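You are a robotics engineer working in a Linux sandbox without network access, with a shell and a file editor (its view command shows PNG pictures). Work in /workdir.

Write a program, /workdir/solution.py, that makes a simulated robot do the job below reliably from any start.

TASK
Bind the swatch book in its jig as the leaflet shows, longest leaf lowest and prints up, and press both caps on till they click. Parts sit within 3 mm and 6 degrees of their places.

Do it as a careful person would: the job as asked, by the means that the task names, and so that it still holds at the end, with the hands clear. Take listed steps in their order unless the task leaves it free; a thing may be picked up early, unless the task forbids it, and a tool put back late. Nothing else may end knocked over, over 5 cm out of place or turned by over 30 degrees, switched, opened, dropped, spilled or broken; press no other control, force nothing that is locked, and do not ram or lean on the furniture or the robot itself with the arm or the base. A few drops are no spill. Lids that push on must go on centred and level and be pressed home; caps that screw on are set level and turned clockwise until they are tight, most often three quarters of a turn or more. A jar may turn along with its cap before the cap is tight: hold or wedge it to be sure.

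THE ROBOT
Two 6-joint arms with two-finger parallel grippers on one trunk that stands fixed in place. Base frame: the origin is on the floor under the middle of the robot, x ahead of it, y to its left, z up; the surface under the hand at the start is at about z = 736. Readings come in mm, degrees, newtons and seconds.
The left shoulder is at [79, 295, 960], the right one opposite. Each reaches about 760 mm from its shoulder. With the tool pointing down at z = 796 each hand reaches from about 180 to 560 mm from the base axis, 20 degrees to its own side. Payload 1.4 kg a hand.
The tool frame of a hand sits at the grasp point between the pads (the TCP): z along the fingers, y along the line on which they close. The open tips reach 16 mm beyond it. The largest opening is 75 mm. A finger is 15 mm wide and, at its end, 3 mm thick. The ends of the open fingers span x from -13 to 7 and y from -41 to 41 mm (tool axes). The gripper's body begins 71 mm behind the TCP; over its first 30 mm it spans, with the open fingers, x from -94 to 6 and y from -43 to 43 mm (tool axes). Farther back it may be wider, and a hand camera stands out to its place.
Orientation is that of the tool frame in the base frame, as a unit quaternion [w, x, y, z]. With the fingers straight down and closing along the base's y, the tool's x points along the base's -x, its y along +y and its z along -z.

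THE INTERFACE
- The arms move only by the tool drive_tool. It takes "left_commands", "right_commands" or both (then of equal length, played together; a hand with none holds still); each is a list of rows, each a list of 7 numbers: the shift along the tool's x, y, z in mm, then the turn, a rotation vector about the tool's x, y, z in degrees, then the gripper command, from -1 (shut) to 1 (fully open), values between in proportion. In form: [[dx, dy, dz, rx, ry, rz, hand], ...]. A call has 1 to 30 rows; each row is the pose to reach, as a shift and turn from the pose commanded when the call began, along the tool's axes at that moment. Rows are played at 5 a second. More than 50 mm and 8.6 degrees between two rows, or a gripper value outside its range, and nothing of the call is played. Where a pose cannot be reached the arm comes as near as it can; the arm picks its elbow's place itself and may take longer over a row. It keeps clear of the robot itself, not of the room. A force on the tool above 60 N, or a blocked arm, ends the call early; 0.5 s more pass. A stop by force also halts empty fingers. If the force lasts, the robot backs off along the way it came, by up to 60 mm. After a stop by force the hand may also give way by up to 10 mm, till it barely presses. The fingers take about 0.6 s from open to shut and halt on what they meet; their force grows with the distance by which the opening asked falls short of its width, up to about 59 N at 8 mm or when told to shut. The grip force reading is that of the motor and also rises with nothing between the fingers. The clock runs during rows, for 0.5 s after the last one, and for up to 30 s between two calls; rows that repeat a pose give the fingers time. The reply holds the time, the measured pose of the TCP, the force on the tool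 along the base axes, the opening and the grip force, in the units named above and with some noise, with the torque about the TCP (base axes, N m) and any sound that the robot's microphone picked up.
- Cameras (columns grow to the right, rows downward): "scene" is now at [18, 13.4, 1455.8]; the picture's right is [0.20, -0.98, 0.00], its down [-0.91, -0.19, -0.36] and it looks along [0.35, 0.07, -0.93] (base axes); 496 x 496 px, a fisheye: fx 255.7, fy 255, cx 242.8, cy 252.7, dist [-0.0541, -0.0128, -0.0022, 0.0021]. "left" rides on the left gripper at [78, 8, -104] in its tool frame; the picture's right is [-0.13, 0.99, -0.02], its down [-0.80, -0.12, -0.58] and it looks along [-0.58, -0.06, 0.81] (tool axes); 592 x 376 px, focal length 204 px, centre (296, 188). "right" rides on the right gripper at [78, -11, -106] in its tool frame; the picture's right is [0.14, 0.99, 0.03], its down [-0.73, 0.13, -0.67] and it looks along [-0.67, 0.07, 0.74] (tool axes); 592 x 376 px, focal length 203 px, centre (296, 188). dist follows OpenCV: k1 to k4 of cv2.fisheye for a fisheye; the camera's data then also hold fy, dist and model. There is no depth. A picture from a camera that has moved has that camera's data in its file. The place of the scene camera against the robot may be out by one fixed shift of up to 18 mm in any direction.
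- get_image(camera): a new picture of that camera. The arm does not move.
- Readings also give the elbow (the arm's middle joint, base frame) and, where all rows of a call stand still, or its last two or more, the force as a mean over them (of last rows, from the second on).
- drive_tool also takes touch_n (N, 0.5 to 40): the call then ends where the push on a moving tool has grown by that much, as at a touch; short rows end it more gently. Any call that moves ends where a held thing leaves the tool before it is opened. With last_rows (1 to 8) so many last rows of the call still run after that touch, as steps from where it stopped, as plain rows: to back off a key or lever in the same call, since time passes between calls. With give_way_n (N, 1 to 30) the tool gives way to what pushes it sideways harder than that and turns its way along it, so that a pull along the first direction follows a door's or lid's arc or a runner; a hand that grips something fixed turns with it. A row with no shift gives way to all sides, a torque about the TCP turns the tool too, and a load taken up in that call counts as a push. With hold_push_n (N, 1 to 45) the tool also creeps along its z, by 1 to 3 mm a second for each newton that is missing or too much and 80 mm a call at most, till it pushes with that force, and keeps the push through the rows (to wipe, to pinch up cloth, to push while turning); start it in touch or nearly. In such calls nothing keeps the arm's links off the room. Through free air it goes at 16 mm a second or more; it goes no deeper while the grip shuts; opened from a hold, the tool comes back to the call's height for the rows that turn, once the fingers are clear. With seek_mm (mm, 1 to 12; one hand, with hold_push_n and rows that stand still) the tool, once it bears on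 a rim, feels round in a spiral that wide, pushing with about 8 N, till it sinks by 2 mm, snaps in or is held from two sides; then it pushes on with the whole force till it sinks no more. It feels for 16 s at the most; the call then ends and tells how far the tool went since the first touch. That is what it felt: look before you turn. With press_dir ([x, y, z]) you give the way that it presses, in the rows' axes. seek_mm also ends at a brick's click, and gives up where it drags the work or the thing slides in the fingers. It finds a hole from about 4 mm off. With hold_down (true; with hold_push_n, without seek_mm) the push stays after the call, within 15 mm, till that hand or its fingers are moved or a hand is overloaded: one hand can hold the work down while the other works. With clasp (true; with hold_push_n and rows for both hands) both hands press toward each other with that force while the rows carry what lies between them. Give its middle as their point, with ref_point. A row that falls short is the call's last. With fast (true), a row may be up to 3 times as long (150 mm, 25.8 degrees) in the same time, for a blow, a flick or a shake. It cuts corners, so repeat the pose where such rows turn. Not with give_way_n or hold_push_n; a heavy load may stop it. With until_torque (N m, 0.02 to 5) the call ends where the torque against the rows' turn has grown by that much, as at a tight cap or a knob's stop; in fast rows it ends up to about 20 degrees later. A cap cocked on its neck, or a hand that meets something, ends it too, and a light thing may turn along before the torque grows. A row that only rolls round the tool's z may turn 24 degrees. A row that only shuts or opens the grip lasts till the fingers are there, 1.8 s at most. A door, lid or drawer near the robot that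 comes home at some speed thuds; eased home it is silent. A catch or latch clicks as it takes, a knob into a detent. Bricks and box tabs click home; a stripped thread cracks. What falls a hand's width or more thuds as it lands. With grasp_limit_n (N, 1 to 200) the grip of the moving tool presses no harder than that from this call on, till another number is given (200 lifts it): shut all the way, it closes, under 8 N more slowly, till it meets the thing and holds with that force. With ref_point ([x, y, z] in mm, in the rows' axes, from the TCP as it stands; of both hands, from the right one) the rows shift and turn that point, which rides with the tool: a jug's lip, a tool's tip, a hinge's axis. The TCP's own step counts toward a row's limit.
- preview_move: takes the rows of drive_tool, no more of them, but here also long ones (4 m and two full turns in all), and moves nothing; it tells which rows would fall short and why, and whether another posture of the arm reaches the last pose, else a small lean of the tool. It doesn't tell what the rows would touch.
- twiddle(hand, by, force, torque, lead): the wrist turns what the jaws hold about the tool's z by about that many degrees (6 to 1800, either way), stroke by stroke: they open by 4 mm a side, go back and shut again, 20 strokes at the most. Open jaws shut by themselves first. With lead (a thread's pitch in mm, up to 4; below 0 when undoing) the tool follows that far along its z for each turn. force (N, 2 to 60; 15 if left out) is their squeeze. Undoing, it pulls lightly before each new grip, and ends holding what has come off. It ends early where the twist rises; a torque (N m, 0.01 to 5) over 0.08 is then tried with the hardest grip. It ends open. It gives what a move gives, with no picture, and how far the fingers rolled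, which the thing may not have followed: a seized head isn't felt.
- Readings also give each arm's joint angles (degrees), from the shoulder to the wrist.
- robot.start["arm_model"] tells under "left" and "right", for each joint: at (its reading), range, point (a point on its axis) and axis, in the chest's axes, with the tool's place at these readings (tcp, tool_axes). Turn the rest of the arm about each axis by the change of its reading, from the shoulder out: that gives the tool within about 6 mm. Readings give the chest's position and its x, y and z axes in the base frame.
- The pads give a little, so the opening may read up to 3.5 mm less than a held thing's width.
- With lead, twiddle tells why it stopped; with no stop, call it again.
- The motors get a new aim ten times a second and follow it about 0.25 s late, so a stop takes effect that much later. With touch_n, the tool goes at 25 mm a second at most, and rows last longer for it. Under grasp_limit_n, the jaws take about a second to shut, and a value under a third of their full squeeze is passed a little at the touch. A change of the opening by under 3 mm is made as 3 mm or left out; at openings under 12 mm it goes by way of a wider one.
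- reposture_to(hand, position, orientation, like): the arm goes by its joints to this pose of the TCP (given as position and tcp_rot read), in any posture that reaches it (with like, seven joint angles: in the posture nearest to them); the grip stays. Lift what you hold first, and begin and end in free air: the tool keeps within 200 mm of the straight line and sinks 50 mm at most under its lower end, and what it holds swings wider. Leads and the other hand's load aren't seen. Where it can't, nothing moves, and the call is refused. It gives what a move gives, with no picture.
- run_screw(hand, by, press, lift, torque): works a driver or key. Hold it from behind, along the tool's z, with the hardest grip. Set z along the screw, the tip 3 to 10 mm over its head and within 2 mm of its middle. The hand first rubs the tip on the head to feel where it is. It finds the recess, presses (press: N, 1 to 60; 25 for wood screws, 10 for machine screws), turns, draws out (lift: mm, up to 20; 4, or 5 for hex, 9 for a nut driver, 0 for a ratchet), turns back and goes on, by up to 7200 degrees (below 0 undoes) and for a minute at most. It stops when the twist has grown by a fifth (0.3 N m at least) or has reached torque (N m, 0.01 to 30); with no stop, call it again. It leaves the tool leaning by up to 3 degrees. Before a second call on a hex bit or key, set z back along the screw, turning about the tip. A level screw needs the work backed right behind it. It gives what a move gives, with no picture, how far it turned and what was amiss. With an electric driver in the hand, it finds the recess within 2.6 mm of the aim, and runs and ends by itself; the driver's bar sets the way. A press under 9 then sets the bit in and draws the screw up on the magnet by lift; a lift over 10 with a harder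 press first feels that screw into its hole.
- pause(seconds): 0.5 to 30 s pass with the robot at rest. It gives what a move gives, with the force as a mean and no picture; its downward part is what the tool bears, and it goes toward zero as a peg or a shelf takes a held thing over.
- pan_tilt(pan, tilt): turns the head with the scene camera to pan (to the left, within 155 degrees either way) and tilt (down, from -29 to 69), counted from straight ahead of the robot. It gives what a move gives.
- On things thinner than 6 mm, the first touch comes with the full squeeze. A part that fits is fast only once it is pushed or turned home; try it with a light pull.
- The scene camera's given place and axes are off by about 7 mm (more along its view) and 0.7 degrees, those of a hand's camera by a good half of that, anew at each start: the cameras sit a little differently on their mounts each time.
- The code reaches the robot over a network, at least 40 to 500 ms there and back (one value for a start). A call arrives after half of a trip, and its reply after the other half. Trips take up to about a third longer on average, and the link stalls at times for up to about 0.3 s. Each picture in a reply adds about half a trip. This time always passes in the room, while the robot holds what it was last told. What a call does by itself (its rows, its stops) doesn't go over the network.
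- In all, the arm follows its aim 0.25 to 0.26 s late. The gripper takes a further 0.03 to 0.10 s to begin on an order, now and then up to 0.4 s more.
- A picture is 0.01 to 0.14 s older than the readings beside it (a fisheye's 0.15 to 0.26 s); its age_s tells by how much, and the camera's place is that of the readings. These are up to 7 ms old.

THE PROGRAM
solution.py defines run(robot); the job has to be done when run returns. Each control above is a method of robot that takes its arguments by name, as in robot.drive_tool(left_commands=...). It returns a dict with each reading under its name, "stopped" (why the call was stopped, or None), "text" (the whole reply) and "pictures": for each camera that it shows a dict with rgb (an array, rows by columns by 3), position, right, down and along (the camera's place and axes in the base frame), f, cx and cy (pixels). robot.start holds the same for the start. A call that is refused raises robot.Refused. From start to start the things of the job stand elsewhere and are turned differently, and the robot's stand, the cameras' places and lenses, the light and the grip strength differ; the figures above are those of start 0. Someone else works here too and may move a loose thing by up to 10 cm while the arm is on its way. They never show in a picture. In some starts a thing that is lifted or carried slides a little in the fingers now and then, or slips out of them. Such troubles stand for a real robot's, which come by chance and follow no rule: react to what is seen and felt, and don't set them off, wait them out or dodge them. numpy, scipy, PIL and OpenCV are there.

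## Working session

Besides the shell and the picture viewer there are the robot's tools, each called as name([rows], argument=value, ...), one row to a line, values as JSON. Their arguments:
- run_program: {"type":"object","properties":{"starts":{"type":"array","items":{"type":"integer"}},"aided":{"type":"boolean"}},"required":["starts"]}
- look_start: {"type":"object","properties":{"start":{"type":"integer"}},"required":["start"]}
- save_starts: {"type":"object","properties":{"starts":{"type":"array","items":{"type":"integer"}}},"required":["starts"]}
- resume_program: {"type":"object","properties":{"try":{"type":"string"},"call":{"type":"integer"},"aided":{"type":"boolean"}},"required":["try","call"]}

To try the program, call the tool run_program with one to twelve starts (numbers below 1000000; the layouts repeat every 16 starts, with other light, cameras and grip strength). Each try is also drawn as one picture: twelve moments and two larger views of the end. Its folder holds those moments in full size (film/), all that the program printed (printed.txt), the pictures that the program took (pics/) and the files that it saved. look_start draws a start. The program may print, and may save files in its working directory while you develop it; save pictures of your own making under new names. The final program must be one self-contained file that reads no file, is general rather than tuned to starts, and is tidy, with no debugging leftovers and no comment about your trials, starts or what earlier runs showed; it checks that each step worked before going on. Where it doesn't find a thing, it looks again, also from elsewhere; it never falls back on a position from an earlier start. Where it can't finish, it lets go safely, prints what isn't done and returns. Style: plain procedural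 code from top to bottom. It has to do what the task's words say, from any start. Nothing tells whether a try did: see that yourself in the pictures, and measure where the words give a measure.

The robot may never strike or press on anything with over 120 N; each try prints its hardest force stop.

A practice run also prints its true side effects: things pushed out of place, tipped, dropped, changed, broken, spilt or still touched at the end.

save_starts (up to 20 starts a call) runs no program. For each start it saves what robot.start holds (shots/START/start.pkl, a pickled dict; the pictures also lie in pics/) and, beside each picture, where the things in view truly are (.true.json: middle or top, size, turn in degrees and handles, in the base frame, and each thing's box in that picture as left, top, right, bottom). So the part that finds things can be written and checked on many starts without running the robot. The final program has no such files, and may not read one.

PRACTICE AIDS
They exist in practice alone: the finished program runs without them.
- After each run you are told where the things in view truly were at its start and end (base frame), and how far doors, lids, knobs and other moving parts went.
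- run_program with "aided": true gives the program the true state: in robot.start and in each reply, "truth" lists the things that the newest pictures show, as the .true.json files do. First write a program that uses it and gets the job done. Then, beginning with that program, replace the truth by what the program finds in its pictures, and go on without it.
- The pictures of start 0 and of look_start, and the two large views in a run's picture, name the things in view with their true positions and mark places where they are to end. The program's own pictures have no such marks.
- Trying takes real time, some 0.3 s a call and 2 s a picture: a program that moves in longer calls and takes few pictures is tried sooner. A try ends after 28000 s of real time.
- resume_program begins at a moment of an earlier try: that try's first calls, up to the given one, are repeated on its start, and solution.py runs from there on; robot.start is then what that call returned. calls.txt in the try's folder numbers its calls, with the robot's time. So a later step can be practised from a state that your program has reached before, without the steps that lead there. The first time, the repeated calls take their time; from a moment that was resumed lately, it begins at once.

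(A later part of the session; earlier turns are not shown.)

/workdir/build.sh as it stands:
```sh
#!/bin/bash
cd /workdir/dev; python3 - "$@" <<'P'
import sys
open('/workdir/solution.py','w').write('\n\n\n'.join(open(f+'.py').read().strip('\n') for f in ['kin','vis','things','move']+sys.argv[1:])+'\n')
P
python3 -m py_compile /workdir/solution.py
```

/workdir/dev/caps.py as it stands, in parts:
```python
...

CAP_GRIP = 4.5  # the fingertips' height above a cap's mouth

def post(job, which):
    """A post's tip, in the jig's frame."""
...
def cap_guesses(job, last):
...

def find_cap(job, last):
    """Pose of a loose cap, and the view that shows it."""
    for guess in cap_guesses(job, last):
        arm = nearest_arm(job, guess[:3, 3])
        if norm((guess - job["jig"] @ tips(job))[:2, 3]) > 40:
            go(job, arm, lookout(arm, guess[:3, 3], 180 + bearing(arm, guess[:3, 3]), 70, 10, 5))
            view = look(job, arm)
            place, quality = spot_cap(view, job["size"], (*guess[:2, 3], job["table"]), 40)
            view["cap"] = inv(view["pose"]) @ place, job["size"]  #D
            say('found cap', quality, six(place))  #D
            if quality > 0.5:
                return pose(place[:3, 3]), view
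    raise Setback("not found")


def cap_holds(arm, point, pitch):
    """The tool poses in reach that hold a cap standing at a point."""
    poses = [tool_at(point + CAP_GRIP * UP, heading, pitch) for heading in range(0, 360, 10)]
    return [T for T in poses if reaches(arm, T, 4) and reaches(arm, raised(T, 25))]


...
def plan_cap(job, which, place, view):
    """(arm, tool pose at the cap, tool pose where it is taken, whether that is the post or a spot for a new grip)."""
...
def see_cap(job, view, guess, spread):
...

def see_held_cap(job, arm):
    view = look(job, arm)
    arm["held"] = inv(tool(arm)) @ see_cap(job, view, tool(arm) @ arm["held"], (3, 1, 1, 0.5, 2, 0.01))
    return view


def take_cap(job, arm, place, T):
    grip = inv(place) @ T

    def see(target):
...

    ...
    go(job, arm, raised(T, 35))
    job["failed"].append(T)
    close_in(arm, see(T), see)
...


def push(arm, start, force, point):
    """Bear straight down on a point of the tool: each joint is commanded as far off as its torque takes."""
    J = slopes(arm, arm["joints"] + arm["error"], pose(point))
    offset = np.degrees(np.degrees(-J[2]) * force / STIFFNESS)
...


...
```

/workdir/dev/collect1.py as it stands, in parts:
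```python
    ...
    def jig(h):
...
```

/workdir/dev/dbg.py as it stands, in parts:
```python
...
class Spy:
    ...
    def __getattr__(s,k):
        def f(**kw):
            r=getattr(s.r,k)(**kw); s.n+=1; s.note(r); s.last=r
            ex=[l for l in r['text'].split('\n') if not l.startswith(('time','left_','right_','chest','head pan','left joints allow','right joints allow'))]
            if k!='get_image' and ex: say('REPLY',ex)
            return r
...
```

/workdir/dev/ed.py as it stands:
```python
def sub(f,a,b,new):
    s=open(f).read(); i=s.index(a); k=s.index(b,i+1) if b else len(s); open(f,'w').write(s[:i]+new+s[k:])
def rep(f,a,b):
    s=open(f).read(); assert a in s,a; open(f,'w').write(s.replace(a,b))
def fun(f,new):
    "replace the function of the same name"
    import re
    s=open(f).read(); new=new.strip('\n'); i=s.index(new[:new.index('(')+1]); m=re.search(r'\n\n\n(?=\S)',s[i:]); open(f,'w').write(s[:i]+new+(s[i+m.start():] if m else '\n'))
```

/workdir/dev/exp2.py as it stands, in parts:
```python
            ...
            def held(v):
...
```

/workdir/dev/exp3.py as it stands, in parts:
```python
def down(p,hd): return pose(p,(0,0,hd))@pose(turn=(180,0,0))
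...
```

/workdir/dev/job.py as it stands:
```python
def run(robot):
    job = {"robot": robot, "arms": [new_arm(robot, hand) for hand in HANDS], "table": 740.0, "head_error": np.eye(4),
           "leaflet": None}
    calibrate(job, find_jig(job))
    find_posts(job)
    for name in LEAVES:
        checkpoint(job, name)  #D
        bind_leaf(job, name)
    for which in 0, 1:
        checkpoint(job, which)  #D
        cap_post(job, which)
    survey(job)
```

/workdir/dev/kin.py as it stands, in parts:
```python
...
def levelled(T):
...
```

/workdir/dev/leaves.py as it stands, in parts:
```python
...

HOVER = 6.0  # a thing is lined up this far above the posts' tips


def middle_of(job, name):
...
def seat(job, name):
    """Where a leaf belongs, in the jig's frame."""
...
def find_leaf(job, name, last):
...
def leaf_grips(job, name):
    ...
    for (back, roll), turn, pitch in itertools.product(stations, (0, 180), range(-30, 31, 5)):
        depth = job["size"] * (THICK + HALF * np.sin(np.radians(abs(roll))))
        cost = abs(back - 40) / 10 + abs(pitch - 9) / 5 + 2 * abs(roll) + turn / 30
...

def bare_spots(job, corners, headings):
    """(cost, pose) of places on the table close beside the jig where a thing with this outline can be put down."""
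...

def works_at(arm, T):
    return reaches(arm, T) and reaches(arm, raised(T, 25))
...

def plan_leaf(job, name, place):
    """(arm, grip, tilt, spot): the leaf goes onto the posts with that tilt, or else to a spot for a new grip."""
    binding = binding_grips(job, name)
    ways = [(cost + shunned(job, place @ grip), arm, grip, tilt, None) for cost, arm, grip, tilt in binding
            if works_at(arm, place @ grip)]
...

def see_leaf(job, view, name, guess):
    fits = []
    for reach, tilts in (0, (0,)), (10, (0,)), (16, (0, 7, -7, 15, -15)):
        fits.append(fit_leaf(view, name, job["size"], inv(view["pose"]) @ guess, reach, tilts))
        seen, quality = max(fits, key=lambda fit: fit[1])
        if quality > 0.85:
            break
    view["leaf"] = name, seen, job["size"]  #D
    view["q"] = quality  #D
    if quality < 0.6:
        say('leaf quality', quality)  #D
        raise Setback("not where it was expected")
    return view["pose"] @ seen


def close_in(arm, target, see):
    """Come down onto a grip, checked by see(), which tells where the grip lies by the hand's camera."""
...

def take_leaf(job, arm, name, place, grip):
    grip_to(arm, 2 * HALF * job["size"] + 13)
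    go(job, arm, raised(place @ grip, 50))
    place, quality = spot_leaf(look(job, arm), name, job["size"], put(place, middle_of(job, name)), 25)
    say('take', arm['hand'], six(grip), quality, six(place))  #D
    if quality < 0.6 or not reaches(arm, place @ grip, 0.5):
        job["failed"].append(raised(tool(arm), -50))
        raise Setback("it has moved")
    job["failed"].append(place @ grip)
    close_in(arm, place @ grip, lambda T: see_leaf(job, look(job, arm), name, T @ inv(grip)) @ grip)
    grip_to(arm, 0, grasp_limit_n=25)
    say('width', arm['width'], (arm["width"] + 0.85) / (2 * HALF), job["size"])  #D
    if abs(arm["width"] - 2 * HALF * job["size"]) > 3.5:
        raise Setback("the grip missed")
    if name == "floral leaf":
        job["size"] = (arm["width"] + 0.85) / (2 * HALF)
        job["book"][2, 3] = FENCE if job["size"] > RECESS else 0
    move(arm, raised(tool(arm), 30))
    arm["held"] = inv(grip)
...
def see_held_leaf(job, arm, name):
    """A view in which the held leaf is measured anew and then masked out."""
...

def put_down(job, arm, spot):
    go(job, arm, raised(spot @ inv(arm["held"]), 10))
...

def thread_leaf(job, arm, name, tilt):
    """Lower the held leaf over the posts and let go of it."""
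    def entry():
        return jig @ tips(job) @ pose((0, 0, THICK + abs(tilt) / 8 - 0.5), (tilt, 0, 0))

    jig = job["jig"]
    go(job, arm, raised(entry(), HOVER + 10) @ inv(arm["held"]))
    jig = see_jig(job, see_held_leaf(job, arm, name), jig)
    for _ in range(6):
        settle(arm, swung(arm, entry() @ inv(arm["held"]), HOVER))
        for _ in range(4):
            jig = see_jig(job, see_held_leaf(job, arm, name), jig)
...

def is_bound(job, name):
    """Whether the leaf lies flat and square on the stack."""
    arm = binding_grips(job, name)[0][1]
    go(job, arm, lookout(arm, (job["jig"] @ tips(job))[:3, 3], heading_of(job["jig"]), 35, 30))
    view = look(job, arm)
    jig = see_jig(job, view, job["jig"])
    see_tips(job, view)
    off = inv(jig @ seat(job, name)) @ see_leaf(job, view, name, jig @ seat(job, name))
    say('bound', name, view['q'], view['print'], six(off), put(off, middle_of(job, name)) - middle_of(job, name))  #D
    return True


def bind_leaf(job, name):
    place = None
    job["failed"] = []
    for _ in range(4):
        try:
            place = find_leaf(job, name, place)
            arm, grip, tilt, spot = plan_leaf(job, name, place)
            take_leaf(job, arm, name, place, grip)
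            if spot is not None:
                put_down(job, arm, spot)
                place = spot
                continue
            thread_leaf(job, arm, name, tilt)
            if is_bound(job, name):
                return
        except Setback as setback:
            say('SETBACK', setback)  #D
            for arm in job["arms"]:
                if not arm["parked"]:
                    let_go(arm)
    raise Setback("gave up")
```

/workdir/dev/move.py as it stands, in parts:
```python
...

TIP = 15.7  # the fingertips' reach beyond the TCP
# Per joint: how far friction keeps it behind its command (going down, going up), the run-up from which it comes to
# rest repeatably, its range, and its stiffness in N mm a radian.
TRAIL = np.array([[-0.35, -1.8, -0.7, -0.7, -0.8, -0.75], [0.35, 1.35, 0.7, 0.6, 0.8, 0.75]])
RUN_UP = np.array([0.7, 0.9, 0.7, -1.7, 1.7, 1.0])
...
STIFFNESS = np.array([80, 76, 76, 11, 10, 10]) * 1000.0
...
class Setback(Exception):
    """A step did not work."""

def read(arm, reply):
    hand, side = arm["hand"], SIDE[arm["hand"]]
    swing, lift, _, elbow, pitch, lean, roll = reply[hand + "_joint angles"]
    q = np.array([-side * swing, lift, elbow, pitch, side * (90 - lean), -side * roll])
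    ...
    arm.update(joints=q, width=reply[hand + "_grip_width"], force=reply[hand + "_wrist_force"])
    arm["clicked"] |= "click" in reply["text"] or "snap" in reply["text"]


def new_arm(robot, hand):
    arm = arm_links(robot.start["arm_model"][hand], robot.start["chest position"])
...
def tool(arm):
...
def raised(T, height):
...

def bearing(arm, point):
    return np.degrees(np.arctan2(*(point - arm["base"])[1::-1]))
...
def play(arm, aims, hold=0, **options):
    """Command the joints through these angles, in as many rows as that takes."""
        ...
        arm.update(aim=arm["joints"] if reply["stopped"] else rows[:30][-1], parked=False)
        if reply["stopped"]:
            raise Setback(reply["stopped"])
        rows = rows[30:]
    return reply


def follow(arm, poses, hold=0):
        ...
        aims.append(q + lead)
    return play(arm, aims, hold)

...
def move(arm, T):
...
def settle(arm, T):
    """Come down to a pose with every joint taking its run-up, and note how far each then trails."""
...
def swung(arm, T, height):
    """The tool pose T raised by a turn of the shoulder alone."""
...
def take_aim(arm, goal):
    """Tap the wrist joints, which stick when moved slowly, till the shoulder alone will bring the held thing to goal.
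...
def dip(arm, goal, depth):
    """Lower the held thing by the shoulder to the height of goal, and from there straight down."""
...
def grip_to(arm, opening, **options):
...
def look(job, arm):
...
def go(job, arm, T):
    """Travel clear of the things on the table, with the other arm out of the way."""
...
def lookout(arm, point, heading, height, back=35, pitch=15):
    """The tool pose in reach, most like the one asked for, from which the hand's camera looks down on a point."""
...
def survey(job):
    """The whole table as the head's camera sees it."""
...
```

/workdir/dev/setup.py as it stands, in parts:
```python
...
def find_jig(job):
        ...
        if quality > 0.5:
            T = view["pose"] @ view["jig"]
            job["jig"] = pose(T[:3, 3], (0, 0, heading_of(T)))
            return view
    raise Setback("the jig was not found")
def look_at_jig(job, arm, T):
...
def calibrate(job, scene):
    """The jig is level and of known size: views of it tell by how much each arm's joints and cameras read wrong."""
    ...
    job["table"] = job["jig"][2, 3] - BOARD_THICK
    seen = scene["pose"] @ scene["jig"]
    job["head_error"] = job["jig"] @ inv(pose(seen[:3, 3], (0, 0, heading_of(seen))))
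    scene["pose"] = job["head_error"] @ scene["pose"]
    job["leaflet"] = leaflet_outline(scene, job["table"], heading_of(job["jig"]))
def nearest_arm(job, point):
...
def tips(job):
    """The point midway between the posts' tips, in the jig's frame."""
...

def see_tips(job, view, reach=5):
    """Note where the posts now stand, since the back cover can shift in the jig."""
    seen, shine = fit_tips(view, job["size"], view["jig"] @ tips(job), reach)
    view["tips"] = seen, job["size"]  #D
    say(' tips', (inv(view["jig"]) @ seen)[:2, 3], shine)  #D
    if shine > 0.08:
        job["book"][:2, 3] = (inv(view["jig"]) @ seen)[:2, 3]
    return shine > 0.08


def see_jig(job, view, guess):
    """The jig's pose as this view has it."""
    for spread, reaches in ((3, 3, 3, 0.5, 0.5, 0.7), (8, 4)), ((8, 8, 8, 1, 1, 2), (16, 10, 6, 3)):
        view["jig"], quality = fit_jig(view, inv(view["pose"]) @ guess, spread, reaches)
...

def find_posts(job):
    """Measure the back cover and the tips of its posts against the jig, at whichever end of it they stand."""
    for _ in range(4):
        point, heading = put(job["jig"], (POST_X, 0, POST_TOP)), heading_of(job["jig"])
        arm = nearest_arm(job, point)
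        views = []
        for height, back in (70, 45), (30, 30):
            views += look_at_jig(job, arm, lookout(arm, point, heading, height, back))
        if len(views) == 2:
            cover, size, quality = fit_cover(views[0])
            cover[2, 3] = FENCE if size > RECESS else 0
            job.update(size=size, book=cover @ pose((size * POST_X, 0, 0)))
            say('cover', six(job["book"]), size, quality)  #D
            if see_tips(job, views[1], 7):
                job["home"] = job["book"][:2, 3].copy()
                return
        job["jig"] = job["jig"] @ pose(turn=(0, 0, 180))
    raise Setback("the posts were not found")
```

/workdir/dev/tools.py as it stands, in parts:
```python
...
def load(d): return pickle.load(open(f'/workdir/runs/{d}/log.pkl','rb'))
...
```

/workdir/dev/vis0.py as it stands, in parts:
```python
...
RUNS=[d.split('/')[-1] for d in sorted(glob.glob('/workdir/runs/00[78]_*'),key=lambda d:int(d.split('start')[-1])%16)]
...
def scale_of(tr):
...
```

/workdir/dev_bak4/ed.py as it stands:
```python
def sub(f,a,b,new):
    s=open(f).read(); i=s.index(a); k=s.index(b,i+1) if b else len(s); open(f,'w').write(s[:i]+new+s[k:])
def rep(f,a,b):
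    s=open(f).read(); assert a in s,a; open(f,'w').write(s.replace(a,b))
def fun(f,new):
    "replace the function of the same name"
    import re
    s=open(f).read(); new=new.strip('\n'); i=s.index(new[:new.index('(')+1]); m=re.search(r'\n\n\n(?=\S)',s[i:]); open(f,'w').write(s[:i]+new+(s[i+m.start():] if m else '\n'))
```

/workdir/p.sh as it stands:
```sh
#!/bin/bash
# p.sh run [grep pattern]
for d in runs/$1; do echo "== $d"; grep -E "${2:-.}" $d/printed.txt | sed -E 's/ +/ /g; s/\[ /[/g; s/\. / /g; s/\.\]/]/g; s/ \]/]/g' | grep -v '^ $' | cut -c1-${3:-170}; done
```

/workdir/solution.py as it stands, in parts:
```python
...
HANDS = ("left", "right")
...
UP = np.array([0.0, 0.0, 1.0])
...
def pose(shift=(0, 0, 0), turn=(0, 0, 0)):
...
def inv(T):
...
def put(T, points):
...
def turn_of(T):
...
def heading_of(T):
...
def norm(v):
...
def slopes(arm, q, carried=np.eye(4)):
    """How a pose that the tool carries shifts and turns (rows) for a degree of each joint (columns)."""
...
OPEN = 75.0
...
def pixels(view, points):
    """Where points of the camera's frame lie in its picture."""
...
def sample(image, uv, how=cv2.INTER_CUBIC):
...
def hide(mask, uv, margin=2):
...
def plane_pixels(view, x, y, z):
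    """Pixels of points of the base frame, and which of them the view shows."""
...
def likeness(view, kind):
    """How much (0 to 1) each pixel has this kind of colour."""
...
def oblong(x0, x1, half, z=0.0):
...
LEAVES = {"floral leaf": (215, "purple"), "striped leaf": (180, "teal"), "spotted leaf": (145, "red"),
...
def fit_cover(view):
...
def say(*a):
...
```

```bash
cd /workdir/dev && python3 - <<'P'
from ed import *
# ---- move
rep('move.py','''        if reply["stopped"]:
            raise Setback(reply["stopped"])
        rows = rows[30:]
    return reply
''','''        check(arm, reply)
        rows = rows[30:]
''')
rep('move.py','''def new_arm(''','''def check(arm, reply):
    if reply["stopped"] or arm["held"] is not None and arm["width"] < EMPTY:
        raise Setback(reply["stopped"] or "it slipped out of the fingers")


def new_arm(''')
rep('move.py','''    read(arm, reply)
    arm["joints"] = joints_for''','''    read(arm, reply)
    check(arm, reply)
    arm["joints"] = joints_for''')
rep('move.py','    return play(arm, aims, hold)','    play(arm, aims, hold)')
rep('move.py','''TIP = 15.7  # the fingertips' reach beyond the TCP
''','''TIP = 15.7  # the fingertips' reach beyond the TCP
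TIP_CORNERS = np.array([(-10, 0, TIP), (7, 0, TIP)])
EMPTY = 8.0  # shut fingers that are closer than this hold nothing
''')
rep('move.py','''def bearing(''','''def heel(T):
    """How far a fingertip's lower corner lies below its middle."""
    return put(T, (0, 0, TIP))[2] - put(T, TIP_CORNERS)[:, 2].min()


def bearing(''')
# ---- setup
rep('setup.py','''            T = view["pose"] @ view["jig"]
            job["jig"] = pose(T[:3, 3], (0, 0, heading_of(T)))
''','''            job["jig"] = levelled(view["pose"] @ view["jig"])
''')
rep('setup.py','''    seen = scene["pose"] @ scene["jig"]
    job["head_error"] = job["jig"] @ inv(pose(seen[:3, 3], (0, 0, heading_of(seen))))
''','''    job["head_error"] = job["jig"] @ inv(levelled(scene["pose"] @ scene["jig"]))
''')
fun('setup.py','''
def see_tips(job, view, reach=5):
    """Note where the bare posts now stand, since the back cover can shift in the jig."""
    free = job["leaves"] and job["size"] * (POST_TOP - COVER_THICK - THICK * job["leaves"])
    seen, quality = fit_tips(view, job["size"], view["jig"] @ tips(job), reach, free, job["bare"])
    screws = pixels(view, put(view["jig"], [oblong(-SCREW[0], *SCREW)[:2]]))
    axes = [0, 1] if sample(view["clear"], screws, cv2.INTER_NEAREST).any() else [1]
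    view["tips"] = seen, job["size"], free, list(job["bare"])  #D
    say(' tips', (inv(view["jig"]) @ seen)[:2, 3], quality, axes)  #D
    if quality > 0.4:
        job["book"][axes, 3] = (inv(view["jig"]) @ seen)[axes, 3]
    return quality > 0.4
''')
fun('setup.py','''
def see_jig(job, arm, view):
    """Find the jig in a view, and note where it lies by this arm's readings in this posture."""
    for spread, reaches in ((3, 3, 3, 0.5, 0.5, 0.7), (8, 4)), ((8, 8, 8, 1, 1, 2), (16, 10, 6, 3)):
        view["jig"], quality = fit_jig(view, inv(view["pose"]) @ levelled(arm["jig"]), spread, reaches)
        view["book"] = job["book"].copy(), job["size"]  #D
        view["jq"] = quality  #D
        if quality > 0.7:
            break
    if quality < 0.5:
        say('jig quality', quality)  #D
        raise Setback("the jig is not where it was expected")
    arm["jig"] = view["pose"] @ view["jig"]
    return view
''')
fun('setup.py','''
def find_posts(job):
    """Measure the back cover and the tips of its posts against the jig, at whichever end of it they stand."""
    for _ in range(4):
        point, heading = put(job["jig"], (POST_X, 0, POST_TOP)), heading_of(job["jig"])
        arm = nearest_arm(job, point)
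        for whole in look_at_jig(job, arm, lookout(arm, point, heading, 70, 45)):
            cover, size, quality = fit_cover(whole)
            cover[2, 3] = FENCE if size > RECESS else 0
            job.update(size=size, book=cover @ pose((size * POST_X, 0, 0)))
            say('cover', six(job["book"]), size, quality)  #D
            for height, back in (30, 30), (25, 45), (45, 20):
                views = look_at_jig(job, arm, lookout(arm, point, heading, height, back))
                if views and see_tips(job, views[0], 7):
                    job["home"] = job["book"][:2, 3].copy()
                    return
        job["jig"] = job["jig"] @ pose(turn=(0, 0, 180))
    raise Setback("the posts were not found")
''')
open('hand.py','w').write('''# ---------------------------------------------------------------- taking, setting down and leading onto the posts

HOVER = 6.0  # a thing is lined up this far above the posts' tips


def bare_spots(job, corners, headings):
    """(cost, pose) of places on the table close beside the jig where a thing with this outline can be put down."""
    view, spots = survey(job), []
    clutter = likeness(view, "clutter")
    low, high = corners.min(0)[:2] - 18, corners.max(0)[:2] + 18
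    x, y = np.meshgrid(*[np.arange(a, b, 2.0) for a, b in zip(low, high)])
    near_side = np.sign(inv(job["jig"])[1, 3])
    for along, out, heading in itertools.product(range(-150, 151, 25), (95, 110, 125, 140), headings):
        T = job["jig"] @ pose((along, near_side * out, -BOARD_THICK), (0, 0, heading)) @ pose(-corners[:4].mean(0))
        points = put(T, np.dstack([x, y, 0 * x]))
        uv, seen = plane_pixels(view, points[..., 0], points[..., 1], job["table"])
        covered = 4 * np.maximum(sample(clutter, uv), 1 - seen).sum()
        if covered < 120:
            spots.append((covered / 10 + abs(along) / 100 + out / 50, T))
    say('spots', len(spots))  #D
    return sorted(spots, key=lambda spot: spot[0])


def works_at(arm, T, margin=2):
    return reaches(arm, T, margin) and reaches(arm, raised(T, 25))


def shunned(job, T):
    """Extra cost for a grip like one that has been tried in vain."""
    return 4 * sum(norm((T - other)[:3, 3]) < 8 and norm(turn_of(inv(T) @ other)) < 25 for other in job["tried"])


def close_in(arm, target, see, floor):
    """Come down onto a grip, checked by see(), which tells where the grip lies by the hand's camera.

    The table may stop the fingers as far above it as floor."""
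    bias = 0
    for _ in range(8):
        settle(arm, raised(target, 13))
        target = see(target)
        off = inv(raised(target, 13)) @ tool(arm)
        say(' over', six(off))  #D
        if abs(off[0, 3]) < 3 and abs(off[1, 3]) < 1.5 and norm(turn_of(off)) < 2.5:
            move(arm, raised(target, bias))
            high = (tool(arm) - see(target))[2, 3]
            say(' high', high, floor, bias)  #D
            if -1.5 < high < max(1.7, floor + 1):
                return
            if bias < -2 and high > 0:
                break
            bias -= np.clip(0.7 * high, -2, 1.5)
    raise Setback("the fingers did not get into place")


def lift(arm, held, width, force):
    """Shut the fingers on a thing of this width, which then has the pose held in the tool frame, and raise it."""
    grip_to(arm, 0, grasp_limit_n=force)
    say('width', arm['width'], width)  #D
    if abs(arm["width"] + 1 - width) > 3:
        raise Setback("the grip missed")
    arm.update(held=held, origin=tool(arm) @ held)
    move(arm, raised(tool(arm), 30))


def let_go(arm, room=13):
    arm["held"] = None
    grip_to(arm, arm["width"] + room)
    move(arm, raised(tool(arm), 45))


def put_down(job, arm, spot):
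    go(job, arm, raised(spot @ inv(arm["held"]), 10))
    move(arm, raised(spot @ inv(arm["held"]), -1))
    let_go(arm)


def free_hands(job, place):
    """After a setback, put back what is still held. Returns where to look for the thing that was taken at place."""
    for arm in job["arms"]:
        held, arm["held"] = arm["held"], None
        if held is not None:
            grip_to(arm, 0)
            if arm["width"] > EMPTY:
                arm["held"] = held
                put_down(job, arm, arm["origin"])
            else:
                place = levelled(tool(arm) @ held)
                place[2, 3] = job["table"] + 15
        if not arm["opening"]:
            let_go(arm)
    return place


def lead_on(job, arm, entry, see_held):
    """Start the held thing onto the posts. entry is its pose at their tips, counted from midway between these."""
    def goal(offset=(0, 0)):
        return arm["jig"] @ tips(job) @ pose((*offset, 0)) @ entry

    arm["jig"] = job["jig"]
    aside = pose((-20, 0, HOVER + 6))
    go(job, arm, raised(goal() @ aside, 4) @ inv(arm["held"]))
    for offset in (0, 0), (0, 0), (-1, 0), (1, 0), (0, 1), (0, -1), (-2, 0), (2, 0):
        see_tips(job, see_jig(job, arm, see_held()))
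        settle(arm, swung(arm, goal(offset) @ inv(arm["held"]), HOVER))
        for _ in range(4):
            see_jig(job, arm, see_held())
            off = six(inv(goal()) @ tool(arm) @ arm["held"])  #D
            taps = take_aim(arm, goal(offset))
            say(' hover', off, 'taps', taps)  #D
            if taps <= 1:
                break
        dip(arm, goal(offset), 7)
        for again in False, True:
            see_jig(job, arm, see_held())
            say(' entered', six(inv(goal()) @ tool(arm) @ arm["held"]), again)  #D
            depth = (goal() - tool(arm) @ arm["held"])[2, 3]
            if depth > 3.5:
                return
            if again or depth < 0.5:
                break
            move(arm, raised(tool(arm), -7))
        move(arm, raised(tool(arm), HOVER + 6))
        move(arm, goal() @ aside @ inv(arm["held"]))
    raise Setback("it did not go over the posts")


def views_of_posts(job):
    """Views of the posts from above, from one place after another, with the arm that takes them."""
    point, heading = (job["jig"] @ tips(job))[:3, 3], heading_of(job["jig"])
    arm = nearest_arm(job, point)
    for height, back in (35, 30), (25, 40), (50, 20):
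        go(job, arm, lookout(arm, point, heading, height, back))
        arm["jig"] = job["jig"]
        yield arm, see_jig(job, arm, look(job, arm))
''')
s=open('leaves.py').read()
import re
for f in 'bare_spots','works_at','shunned','close_in','let_go','put_down':
    i=s.index('def %s('%f); m=re.search(r'\n\n\n(?=\S)',s[i:]); s=s[:i]+s[i+m.end():]
s=s.replace('''HOVER = 6.0  # a thing is lined up this far above the posts' tips
''','''BITE = 0.7  # how far the fingertips are to reach below a leaf
RAIL = 27.0  # a rest's rails lie this far from the middle of a leaf on it
''')
open('leaves.py','w').write(s)
rep('leaves.py','depth = job["size"] * (THICK + HALF * np.sin(np.radians(abs(roll))))','depth = BITE + job["size"] * (THICK + HALF * np.sin(np.radians(abs(roll))))')
rep('leaves.py','''def plan_leaf(''','''def on_table(job, place):
    return place[2, 3] < job["table"] + 13


def hindrance(job, name, place, grip):
    """Extra cost of a grip: on the table a pitched finger gets little hold, and on a rest the rails are in its way."""
    if on_table(job, place):
        return shunned(job, place @ grip) + 0.6 * heel(grip) ** 2
    from_middle = abs(put(grip, TIP_CORNERS.mean(0)) - middle_of(job, name))[0]
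    return shunned(job, place @ grip) + 3 * (abs(from_middle - RAIL * job["size"]) < 15)


def plan_leaf(''')
s=open('leaves.py').read().replace('cost + shunned(job, place @ grip)','cost + hindrance(job, name, place, grip)'); open('leaves.py','w').write(s)
fun('leaves.py','''
def see_leaf(job, view, name, guess):
    seen, quality = None, -9
    for reach, tilts, enough in (0, (0,), 0.85), (10, (0,), 0.7), (16, (0, 7, -7, 15, -15), 0.6):
        other, better = fit_leaf(view, name, job["size"], inv(view["pose"]) @ guess, reach, tilts)
        if better > quality + 0.06:
            seen, quality = other, better
        view["leaf"] = name, seen, job["size"]  #D
        view["q"] = quality  #D
        if quality > enough:
            return view["pose"] @ seen
    say('leaf quality', quality)  #D
    raise Setback("not where it was expected")
''')
fun('leaves.py','''
def take_leaf(job, arm, name, place, grip):
    grip_to(arm, 2 * HALF * job["size"] + 13)
    go(job, arm, raised(place @ grip, 50))
    job["tried"].append(place @ grip)
    place, quality = spot_leaf(look(job, arm), name, job["size"], put(place, middle_of(job, name)), 25)
    say('take', arm['hand'], six(grip), quality, six(place))  #D
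    if quality < 0.6 or not reaches(arm, place @ grip, 0.5):
        raise Setback("it has moved")
    close_in(arm, place @ grip, lambda T: see_leaf(job, look(job, arm), name, T @ inv(grip)) @ grip,
             on_table(job, place) * (BITE + heel(grip)))
    lift(arm, inv(grip), 2 * HALF * job["size"], 25)
    see_held_leaf(job, arm, name)
    say('held', six(grip @ arm['held']))  #D
    job["widths"].append(arm["width"] + 0.85)
    job["size"] = np.median(job["widths"]) / (2 * HALF)
    job["book"][2, 3] = FENCE if job["size"] > RECESS else 0
''')
fun('leaves.py','''
def thread_leaf(job, arm, name, tilt):
    """Lower the held leaf over the posts and let go of it with the fingers just clear of the stack."""
    lead_on(job, arm, pose((0, 0, THICK + abs(tilt) / 8 - 0.5), (tilt, 0, 0)), lambda: see_held_leaf(job, arm, name))
    below = max(0, -put(inv(arm["held"]), TIP_CORNERS)[:, 2].min() - THICK)
    T = seat(job, name) @ pose((0, 0, 2.5 + below + abs(tilt) / 2), (tilt, 0, 0))
    T[:2, 3] = job["home"]
    T[2, 3] = min(T[2, 3], tips(job)[2, 3] - 3)
    move(arm, arm["jig"] @ T @ inv(arm["held"]))
    let_go(arm)
''')
fun('leaves.py','''
def is_bound(job, name):
    """Whether the leaf lies flat on the stack with its holes round the posts."""
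    for arm, view in views_of_posts(job):
        seen, quality = fit_leaf(view, name, job["size"], view["jig"] @ seat(job, name), 0)
        off = inv(view["jig"] @ seat(job, name)) @ seen
        view["leaf"] = name, seen, job["size"]  #D
        say('bound', name, quality, six(off), job["size"])  #D
        if quality > 0.55 and norm(off[:2, 3]) < 4 and off[2, 3] < 7 and norm(turn_of(off)) < 5:
            return True
    return False
''')
fun('leaves.py','''
def bind_leaf(job, name):
    place, job["tried"] = None, []
    for _ in range(8):
        try:
            place = find_leaf(job, name, free_hands(job, place))
            if norm((place - job["jig"] @ seat(job, name))[:2, 3]) < 10 and is_bound(job, name):
                return
            arm, grip, tilt, spot = plan_leaf(job, name, place)
            take_leaf(job, arm, name, place, grip)
            if spot is not None:
                put_down(job, arm, spot)
                place = spot
                continue
            thread_leaf(job, arm, name, tilt)
            place = job["jig"] @ seat(job, name)
            if is_bound(job, name):
                return
        except Setback as setback:
            say('SETBACK', setback)  #D
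            print(f"{name}: {setback}")
    raise Setback(f"the {name} could not be bound")
''')
# ---- caps
rep('caps.py','CAP_GRIP = 4.5','CAP_GRIP = 5.5')
fun('caps.py','''
def find_cap(job, last):
    """Pose of a loose cap, and the view that shows it."""
    def loose(T, margin):
        capped = [job["jig"] @ post(job, which) for which in (0, 1) if which not in job["bare"]]
        return all(norm((T - other)[:2, 3]) > margin for other in capped)

    for guess in cap_guesses(job, last):
        arm = nearest_arm(job, guess[:3, 3])
        if guess is last or loose(guess, 40):
            go(job, arm, lookout(arm, guess[:3, 3], 180 + bearing(arm, guess[:3, 3]), 70, 10, 5))
            view = look(job, arm)
            place, quality = spot_cap(view, job["size"], (*guess[:2, 3], job["table"]), 40)
            view["cap"] = inv(view["pose"]) @ place, job["size"]  #D
            say('found cap', quality, six(place))  #D
            if quality > 0.65 and loose(place, 15):
                return pose(place[:3, 3]), view
    raise Setback("not found")
''')
rep('caps.py','if reaches(arm, T, 4) and reaches(arm, raised(T, 25))]','if works_at(arm, T, 4)]')
fun('caps.py','''
def see_held_cap(job, arm):
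    """A view in which the held cap is measured anew and then masked out."""
    view = look(job, arm)
    place = see_cap(job, view, tool(arm) @ arm["held"], (3, 1, 1, 0.5, 2, 0.01))
    arm["held"], seen = inv(tool(arm)) @ place, inv(view["pose"]) @ place
    hide(view["clear"], pixels(view, put(seen, drum(seen, [job["size"] * CAP_R] * 2, (0, job["size"] * CAP_SIDE))[:, 0])))
    return view
''')
sub('caps.py','    job["failed"].append(T)','\n\ndef push','''    job["tried"].append(T)
    close_in(arm, see(T), see, heel(T) - CAP_GRIP)
    cap = pose((see(T) @ inv(grip))[:3, 3], (0, 0, heading_of(T)))
    lift(arm, inv(tool(arm)) @ cap, 2 * CAP_R * job["size"], 40)
    see_held_cap(job, arm)
    say('held cap', six(arm['held']))  #D
''')
sub('caps.py','def push',None,'''def push(arm, start, force):
    """Bear straight down on the held thing: each joint is commanded as far from start as its torque takes."""
    J = slopes(arm, arm["joints"] + arm["error"], arm["held"])
    play(arm, np.linspace(arm["aim"], start + np.degrees(np.degrees(-J[2]) * force / STIFFNESS), 4)[1:], 2)


def set_cap(job, arm, which, goal):
    """Set the held cap on a post and press harder and harder till it clicks."""
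    arm["clicked"] = False
    entry = pose(job["size"] * PAIR[which] - 0.5 * UP, (0, 0, heading_of(goal) - heading_of(job["jig"] @ tips(job))))
    lead_on(job, arm, entry, lambda: see_held_cap(job, arm))
    start = arm["joints"]
    for force in 8, 16, 24, 32, 40, 47, 54, 60:
        push(arm, start, force)
        see_jig(job, arm, see_held_cap(job, arm))  #D
        say(' press', force, arm['force'], six(inv(arm["jig"] @ tips(job) @ entry) @ tool(arm) @ arm["held"]), six(arm['held'])[:3])  #D
        if arm["clicked"]:
            break
    push(arm, start, 0)
    let_go(arm, 7)
    if not arm["clicked"]:
        raise Setback("it did not click")


def cap_post(job, which):
    place, job["tried"] = None, []
    for _ in range(8):
        try:
            place, view = find_cap(job, free_hands(job, place))
            arm, T, goal, binds = plan_cap(job, which, place, view)
            say('plan', arm['hand'], six(T), six(goal), binds)  #D
            take_cap(job, arm, place, T)
            if binds:
                set_cap(job, arm, which, goal)
                return
            place = pose(put(goal, (0, 0, TIP)) - CAP_GRIP * UP, (0, 0, heading_of(goal)))
            put_down(job, arm, place)
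        except Setback as setback:
            say('SETBACK', setback)  #D
            print(f"cap: {setback}")
    raise Setback("a cap could not be pressed on")
''')
open('job.py','w').write('''def run(robot):
    job = {"robot": robot, "arms": [new_arm(robot, hand) for hand in HANDS], "table": 740.0, "head_error": np.eye(4),
           "leaflet": None, "widths": [], "leaves": 0, "bare": [0, 1]}
    calibrate(job, find_jig(job))
    find_posts(job)
    for name in LEAVES:
        checkpoint(job, name)  #D
        bind_leaf(job, name)
        job["leaves"] += 1
    inspect(job)
    for which in 0, 1:
        checkpoint(job, which)  #D
        cap_post(job, which)
        job["bare"].remove(which)
    inspect(job)
    survey(job)
    say('DONE')  #D


def inspect(job):
    point = put(job["jig"] @ tips(job), (-120, 0, 0))
    arm = nearest_arm(job, point)
    grip_to(arm, OPEN)
    for height in 30, 60:
        go(job, arm, lookout(arm, point, heading_of(job["jig"]), height))
        arm["jig"] = job["jig"]
        see_jig(job, arm, look(job, arm))
        say('inspect')
    next(views_of_posts(job))
    say('inspect posts')
''')
P
cd /workdir && ./build.sh setup hand leaves caps job dbg && cat > dev/lint.py <<'P'
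import ast,sys,builtins,symtable
src=open('/workdir/solution.py').read(); t=symtable.symtable(src,'s','exec'); G={s.get_name() for s in t.get_symbols() if s.is_assigned() or s.is_imported() or s.is_namespace()}; used=set()
def walk(t):
    for s in t.get_symbols():
        if s.is_global() and s.is_referenced():
            used.add(s.get_name())
            if s.get_name() not in G and not hasattr(builtins,s.get_name()): print('undefined',s.get_name(),'in',t.get_name())
    for c in t.get_children(): walk(c)
walk(t); print('unused',G-used-{'run'}); print('long',[i+1 for i,l in enumerate(src.split('\n')) if len(l)>120 and not l.endswith('#D')][:12], len(src.split('\n')),'lines')
P
python3 dev/lint.py
cd dev; python3 - <<'P'
from vt import *
for d in RUNS:
    D=load(d); print(d[9:],round(scale_of(D['truth']),3),end=' | ')
P
```

```text
unused {'CAP_TOP'}
long [384, 497, 1082, 1243, 1265, 1365, 1369, 1371, 1375, 1381, 1383, 1386] 1398 lines
0 1.078 | 1 0.949 | 18 1.011 | 3 0.949 | 4 1.022 | 5 0.994 | 6 0.991 | 7 0.934 | 8 0.963 | 9 1.004 | 10 1.0 | 11 1.057 | 12 1.004 | 13 0.987 | 14 1.06 | 15 1.071 | 
```

run_program(starts=[0,1,2,3,4,5,6,7], aided=true)

```text
start 0: the program ran to its end; ended at 30 s after 9 calls; force stops 0; side effects: none; picture: runs/020_start0/film.png
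truly, at the start (base frame, mm): floral swatch leaf middle [366.0, 336.0, 757.0], turned -69.0 degrees; striped swatch leaf middle [312.0, -208.0, 758.0], turned 80.0 degrees; spotted swatch leaf middle [452.0, 369.0, 753.0], turned -70.0 degrees; zigzag swatch leaf middle [281.0, 303.0, 741.0], turned -69.0 degrees; title cover middle [419.0, -199.0, 758.0], turned 99.0 degrees; post cap middle [290.0, -21.0, 744.0], turned -54.0 degrees; post cap middle [566.0, -248.0, 744.0], turned 26.0 degrees; back cover middle [381.0, 73.0, 764.0], turned -93.0 degrees; short leaf rest middle [377.0, -206.0, 746.0], turned -83.0 degrees; long leaf rest middle [405.0, 381.0, 745.0], turned -20.0 degrees; leaflet middle [716.0, 136.0, 864.0], turned -108.0 degrees
truly, at the end (base frame, mm): floral swatch leaf middle [366.0, 336.0, 757.0], turned -69.0 degrees; striped swatch leaf middle [312.0, -208.0, 758.0], turned 80.0 degrees; spotted swatch leaf middle [452.0, 369.0, 753.0], turned -70.0 degrees; zigzag swatch leaf middle [281.0, 303.0, 741.0], turned -69.0 degrees; title cover middle [419.0, -199.0, 758.0], turned 99.0 degrees; post cap middle [290.0, -21.0, 744.0], turned -54.0 degrees; post cap middle [566.0, -248.0, 744.0], turned 26.0 degrees; back cover middle [381.0, 73.0, 764.0], turned -93.0 degrees; short leaf rest middle [377.0, -206.0, 746.0], turned -83.0 degrees; long leaf rest middle [405.0, 381.0, 745.0], turned -20.0 degrees; leaflet middle [716.0, 136.0, 864.0], turned -108.0 degrees

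start 1: the program ran to its end; ended at 26 s after 8 calls; force stops 0; side effects: none; picture: runs/020_start1/film.png
truly, at the start (base frame, mm): floral swatch leaf middle [445.0, 367.0, 772.0], turned -82.0 degrees; striped swatch leaf middle [531.0, -214.0, 771.0], turned 94.0 degrees; spotted swatch leaf middle [536.0, 379.0, 772.0], turned -82.0 degrees; zigzag swatch leaf middle [354.0, 354.0, 772.0], turned -82.0 degrees; title cover middle [616.0, -205.0, 771.0], turned 96.0 degrees; post cap middle [529.0, 51.0, 755.0], turned 79.0 degrees; post cap middle [348.0, -33.0, 755.0], turned -95.0 degrees; long leaf rest middle [445.0, 367.0, 759.0], turned -82.0 degrees; short leaf rest middle [574.0, -211.0, 759.0], turned -86.0 degrees
truly, at the end (base frame, mm): floral swatch leaf middle [445.0, 367.0, 772.0], turned -82.0 degrees; striped swatch leaf middle [531.0, -214.0, 771.0], turned 94.0 degrees; spotted swatch leaf middle [536.0, 379.0, 772.0], turned -82.0 degrees; zigzag swatch leaf middle [354.0, 354.0, 772.0], turned -82.0 degrees; title cover middle [616.0, -205.0, 771.0], turned 96.0 degrees; post cap middle [529.0, 51.0, 755.0], turned 79.0 degrees; post cap middle [348.0, -33.0, 755.0], turned -95.0 degrees; back cover middle [465.0, 84.0, 770.0], turned -85.0 degrees; long leaf rest middle [445.0, 367.0, 759.0], turned -82.0 degrees; leaflet middle [778.0, 40.0, 876.0], turned -82.0 degrees; short leaf rest middle [574.0, -211.0, 759.0], turned -86.0 degrees

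start 2: the program ran to its end; ended at 28 s after 8 calls; force stops 0; side effects: none; picture: runs/020_start2/film.png
truly, at the start (base frame, mm): floral swatch leaf middle [289.0, 464.0, 757.0], turned -73.0 degrees; striped swatch leaf middle [372.0, -198.0, 759.0], turned 75.0 degrees; spotted swatch leaf middle [375.0, 490.0, 754.0], turned -72.0 degrees; zigzag swatch leaf middle [202.0, 438.0, 750.0], turned -75.0 degrees; title cover middle [465.0, -223.0, 759.0], turned 68.0 degrees; post cap middle [443.0, 72.0, 744.0], turned -15.0 degrees; post cap middle [281.0, 13.0, 744.0], turned 123.0 degrees; long leaf rest middle [346.0, 455.0, 746.0], turned -108.0 degrees; short leaf rest middle [417.0, -210.0, 747.0], turned -105.0 degrees; back cover middle [371.0, 123.0, 760.0], turned -83.0 degrees
truly, at the end (base frame, mm): floral swatch leaf middle [289.0, 464.0, 757.0], turned -73.0 degrees; striped swatch leaf middle [372.0, -198.0, 759.0], turned 75.0 degrees; spotted swatch leaf middle [375.0, 490.0, 754.0], turned -72.0 degrees; zigzag swatch leaf middle [202.0, 438.0, 750.0], turned -75.0 degrees; title cover middle [465.0, -223.0, 759.0], turned 68.0 degrees; post cap middle [443.0, 72.0, 744.0], turned -15.0 degrees; post cap middle [281.0, 13.0, 744.0], turned 123.0 degrees; back cover middle [371.0, 123.0, 760.0], turned -83.0 degrees; long leaf rest middle [346.0, 455.0, 746.0], turned -108.0 degrees; leaflet middle [718.0, 143.0, 877.0], turned -76.0 degrees; short leaf rest middle [417.0, -210.0, 747.0], turned -105.0 degrees

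start 3: the program ran to its end; ended at 28 s after 8 calls; force stops 0; side effects: none; picture: runs/020_start3/film.png
truly, at the start (base frame, mm): floral swatch leaf middle [348.0, 452.0, 769.0], turned -90.0 degrees; striped swatch leaf middle [431.0, -168.0, 766.0], turned 96.0 degrees; spotted swatch leaf middle [441.0, 451.0, 769.0], turned -90.0 degrees; zigzag swatch leaf middle [255.0, 456.0, 769.0], turned -112.0 degrees; title cover middle [507.0, -180.0, 766.0], turned 77.0 degrees; post cap middle [336.0, -68.0, 752.0], turned -131.0 degrees; post cap middle [501.0, -87.0, 752.0], turned 106.0 degrees; long leaf rest middle [348.0, 452.0, 756.0], turned -90.0 degrees; back cover middle [415.0, 135.0, 768.0], turned -83.0 degrees; short leaf rest middle [466.0, -172.0, 755.0], turned -103.0 degrees
truly, at the end (base frame, mm): floral swatch leaf middle [348.0, 452.0, 769.0], turned -90.0 degrees; striped swatch leaf middle [431.0, -168.0, 766.0], turned 96.0 degrees; spotted swatch leaf middle [441.0, 451.0, 769.0], turned -90.0 degrees; zigzag swatch leaf middle [255.0, 456.0, 769.0], turned -112.0 degrees; title cover middle [507.0, -180.0, 766.0], turned 77.0 degrees; post cap middle [336.0, -68.0, 752.0], turned -131.0 degrees; post cap middle [501.0, -87.0, 752.0], turned 106.0 degrees; back cover middle [415.0, 135.0, 768.0], turned -83.0 degrees; long leaf rest middle [348.0, 452.0, 756.0], turned -90.0 degrees; short leaf rest middle [466.0, -172.0, 755.0], turned -103.0 degrees; leaflet middle [748.0, 136.0, 883.0], turned -84.0 degrees

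start 4: the program ran to its end; ended at 23 s after 8 calls; force stops 0; side effects: none; picture: runs/020_start4/film.png
truly, at the start (base frame, mm): floral swatch leaf middle [495.0, 236.0, 767.0], turned -95.0 degrees; striped swatch leaf middle [393.0, -297.0, 768.0], turned 93.0 degrees; spotted swatch leaf middle [590.0, 228.0, 767.0], turned -95.0 degrees; zigzag swatch leaf middle [394.0, 226.0, 767.0], turned -91.0 degrees; title cover middle [482.0, -295.0, 768.0], turned -87.0 degrees; post cap middle [417.0, -444.0, 752.0], turned 65.0 degrees; post cap middle [551.0, -132.0, 752.0], turned -157.0 degrees; short leaf rest middle [439.0, -295.0, 755.0], turned -87.0 degrees; long leaf rest middle [495.0, 236.0, 755.0], turned -95.0 degrees
truly, at the end (base frame, mm): floral swatch leaf middle [495.0, 236.0, 767.0], turned -95.0 degrees; striped swatch leaf middle [393.0, -297.0, 768.0], turned 93.0 degrees; spotted swatch leaf middle [590.0, 228.0, 767.0], turned -95.0 degrees; zigzag swatch leaf middle [394.0, 226.0, 767.0], turned -91.0 degrees; post cap middle [551.0, -132.0, 752.0], turned -157.0 degrees; back cover middle [488.0, -7.0, 772.0], turned -91.0 degrees; long leaf rest middle [495.0, 236.0, 755.0], turned -95.0 degrees; leaflet middle [781.0, -7.0, 882.0], turned -94.0 degrees; short leaf rest middle [439.0, -295.0, 755.0], turned -87.0 degrees

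start 5: the program ran to its end; ended at 28 s after 9 calls; force stops 0; side effects: none; picture: runs/020_start5/film.png
truly, at the start (base frame, mm): floral swatch leaf middle [328.0, 395.0, 759.0], turned -92.0 degrees; striped swatch leaf middle [291.0, -244.0, 758.0], turned 78.0 degrees; spotted swatch leaf middle [424.0, 392.0, 759.0], turned -92.0 degrees; zigzag swatch leaf middle [234.0, 398.0, 759.0], turned -110.0 degrees; title cover middle [374.0, -262.0, 758.0], turned 90.0 degrees; post cap middle [619.0, -208.0, 743.0], turned -4.0 degrees; post cap middle [529.0, 33.0, 743.0], turned -134.0 degrees; long leaf rest middle [328.0, 395.0, 747.0], turned -92.0 degrees; back cover middle [390.0, 52.0, 759.0], turned -85.0 degrees; short leaf rest middle [334.0, -253.0, 746.0], turned -102.0 degrees; leaflet middle [685.0, 116.0, 870.0], turned -90.0 degrees
truly, at the end (base frame, mm): floral swatch leaf middle [328.0, 395.0, 759.0], turned -92.0 degrees; striped swatch leaf middle [291.0, -244.0, 758.0], turned 78.0 degrees; spotted swatch leaf middle [424.0, 392.0, 759.0], turned -92.0 degrees; zigzag swatch leaf middle [234.0, 398.0, 759.0], turned -110.0 degrees; title cover middle [374.0, -262.0, 758.0], turned 90.0 degrees; post cap middle [619.0, -208.0, 743.0], turned -4.0 degrees; post cap middle [529.0, 33.0, 743.0], turned -134.0 degrees; back cover middle [390.0, 52.0, 759.0], turned -85.0 degrees; long leaf rest middle [328.0, 395.0, 747.0], turned -92.0 degrees; leaflet middle [685.0, 116.0, 870.0], turned -90.0 degrees; short leaf rest middle [334.0, -253.0, 746.0], turned -102.0 degrees

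start 6: the program ran to its end; ended at 28 s after 8 calls; force stops 0; side effects: none; picture: runs/020_start6/film.png
truly, at the start (base frame, mm): floral swatch leaf middle [433.0, 346.0, 755.0], turned -106.0 degrees; striped swatch leaf middle [360.0, -192.0, 755.0], turned 97.0 degrees; spotted swatch leaf middle [519.0, 321.0, 755.0], turned -106.0 degrees; zigzag swatch leaf middle [336.0, 392.0, 755.0], turned -121.0 degrees; title cover middle [471.0, -172.0, 755.0], turned -88.0 degrees; post cap middle [398.0, -63.0, 741.0], turned -162.0 degrees; post cap middle [493.0, -291.0, 741.0], turned -6.0 degrees; long leaf rest middle [433.0, 346.0, 743.0], turned -106.0 degrees; short leaf rest middle [423.0, -173.0, 743.0], turned -85.0 degrees
truly, at the end (base frame, mm): floral swatch leaf middle [433.0, 346.0, 755.0], turned -106.0 degrees; striped swatch leaf middle [360.0, -192.0, 755.0], turned 97.0 degrees; spotted swatch leaf middle [519.0, 321.0, 755.0], turned -106.0 degrees; zigzag swatch leaf middle [336.0, 392.0, 755.0], turned -121.0 degrees; title cover middle [471.0, -172.0, 755.0], turned -88.0 degrees; post cap middle [398.0, -63.0, 741.0], turned -162.0 degrees; post cap middle [493.0, -291.0, 741.0], turned -6.0 degrees; back cover middle [452.0, 66.0, 757.0], turned -85.0 degrees; leaflet middle [661.0, 12.0, 863.0], turned -74.0 degrees; short leaf rest middle [423.0, -173.0, 743.0], turned -85.0 degrees; long leaf rest middle [433.0, 346.0, 743.0], turned -106.0 degrees

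start 7: the program ran to its end; ended at 27 s after 7 calls; force stops 0; side effects: none; picture: runs/020_start7/film.png
truly, at the start (base frame, mm): floral swatch leaf middle [390.0, 205.0, 753.0], turned -84.0 degrees; striped swatch leaf middle [365.0, -394.0, 754.0], turned 124.0 degrees; spotted swatch leaf middle [476.0, 214.0, 753.0], turned -84.0 degrees; zigzag swatch leaf middle [327.0, 161.0, 753.0], turned -75.0 degrees; title cover middle [451.0, -346.0, 754.0], turned 125.0 degrees; post cap middle [361.0, -201.0, 739.0], turned -78.0 degrees; post cap middle [610.0, -286.0, 739.0], turned 99.0 degrees; back cover middle [433.0, -65.0, 754.0], turned -87.0 degrees; short leaf rest middle [414.0, -375.0, 742.0], turned -54.0 degrees; long leaf rest middle [408.0, 185.0, 741.0], turned -74.0 degrees
truly, at the end (base frame, mm): floral swatch leaf middle [390.0, 205.0, 753.0], turned -84.0 degrees; spotted swatch leaf middle [476.0, 214.0, 753.0], turned -84.0 degrees; zigzag swatch leaf middle [327.0, 161.0, 753.0], turned -75.0 degrees; post cap middle [361.0, -201.0, 739.0], turned -78.0 degrees; post cap middle [610.0, -286.0, 739.0], turned 99.0 degrees; back cover middle [433.0, -65.0, 754.0], turned -87.0 degrees; long leaf rest middle [408.0, 185.0, 741.0], turned -74.0 degrees; leaflet middle [749.0, 42.0, 861.0], turned -90.0 degrees
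```

```bash
cd /workdir && ./p.sh '020_start0' | tail -12
```

```text
 ~~~~~~~~~~~^^^^^^^^^^^^^^^^^^^^^^^^^^^^^^^^^^^^^^^^^^^^^^^^^^^^^^^^^^^^^^^^^^^^^^^^^^^^^^^^^^^
 File "solution.py", line 764, in look_at_jig
 view = look(job, arm)
 File "solution.py", line 1381, in look
 v=_look(job,arm); v.update(hand=arm['hand'],mount=arm['mount'],width=arm['width'],table=job['table'],n=SPY[0].n,truth=SPY[0].last.get('truth')); LOG.append(v); return v
 File "solution.py", line 703, in look
 read(arm, reply)
 ~~~~^^^^^^^^^^^^
 File "solution.py", line 529, in read
 swing, lift, _, elbow, pitch, lean, roll = reply[hand + "_joint angles"]
 ~~~~~^^^^^^^^^^^^^^^^^^^^^^^^
KeyError: 'right_joint angles'
```

```bash
cd /workdir/dev && python3 - <<'P'
from ed import *
rep('move.py','''    read(arm, reply)
    check(arm, reply)
    arm["joints"] = joints_for''','''    listen(arm, reply)
    arm["joints"] = joints_for''')
rep('move.py','''    arm["clicked"] |= "click" in reply["text"] or "snap" in reply["text"]
''','''    listen(arm, reply)
''')
sub('move.py','def check(','def new_arm','')
rep('move.py','''def read(''','''def listen(arm, reply):
    arm["clicked"] |= "click" in reply["text"] or "snap" in reply["text"]


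def read(''')
rep('move.py','''        check(arm, reply)
''','''        if reply["stopped"] or arm["held"] is not None and arm["width"] < EMPTY:
            raise Setback(reply["stopped"] or "it slipped out of the fingers")
''')
rep('dbg.py',"'right joints allow'))]","'right joints allow','stops so far'))]")
rep('dbg.py',"if k!='get_image' and ex: say('REPLY',ex)","if ex and (k!='get_image' or s.n<6 or 'heard' in r['text']): say('REPLY',ex)")
P
cd /workdir && ./build.sh setup hand leaves caps job dbg && python3 dev/lint.py
```

```text
unused {'CAP_TOP'}
long [384, 497, 1081, 1242, 1264, 1364, 1368, 1370, 1374, 1380, 1382, 1385] 1397 lines
```

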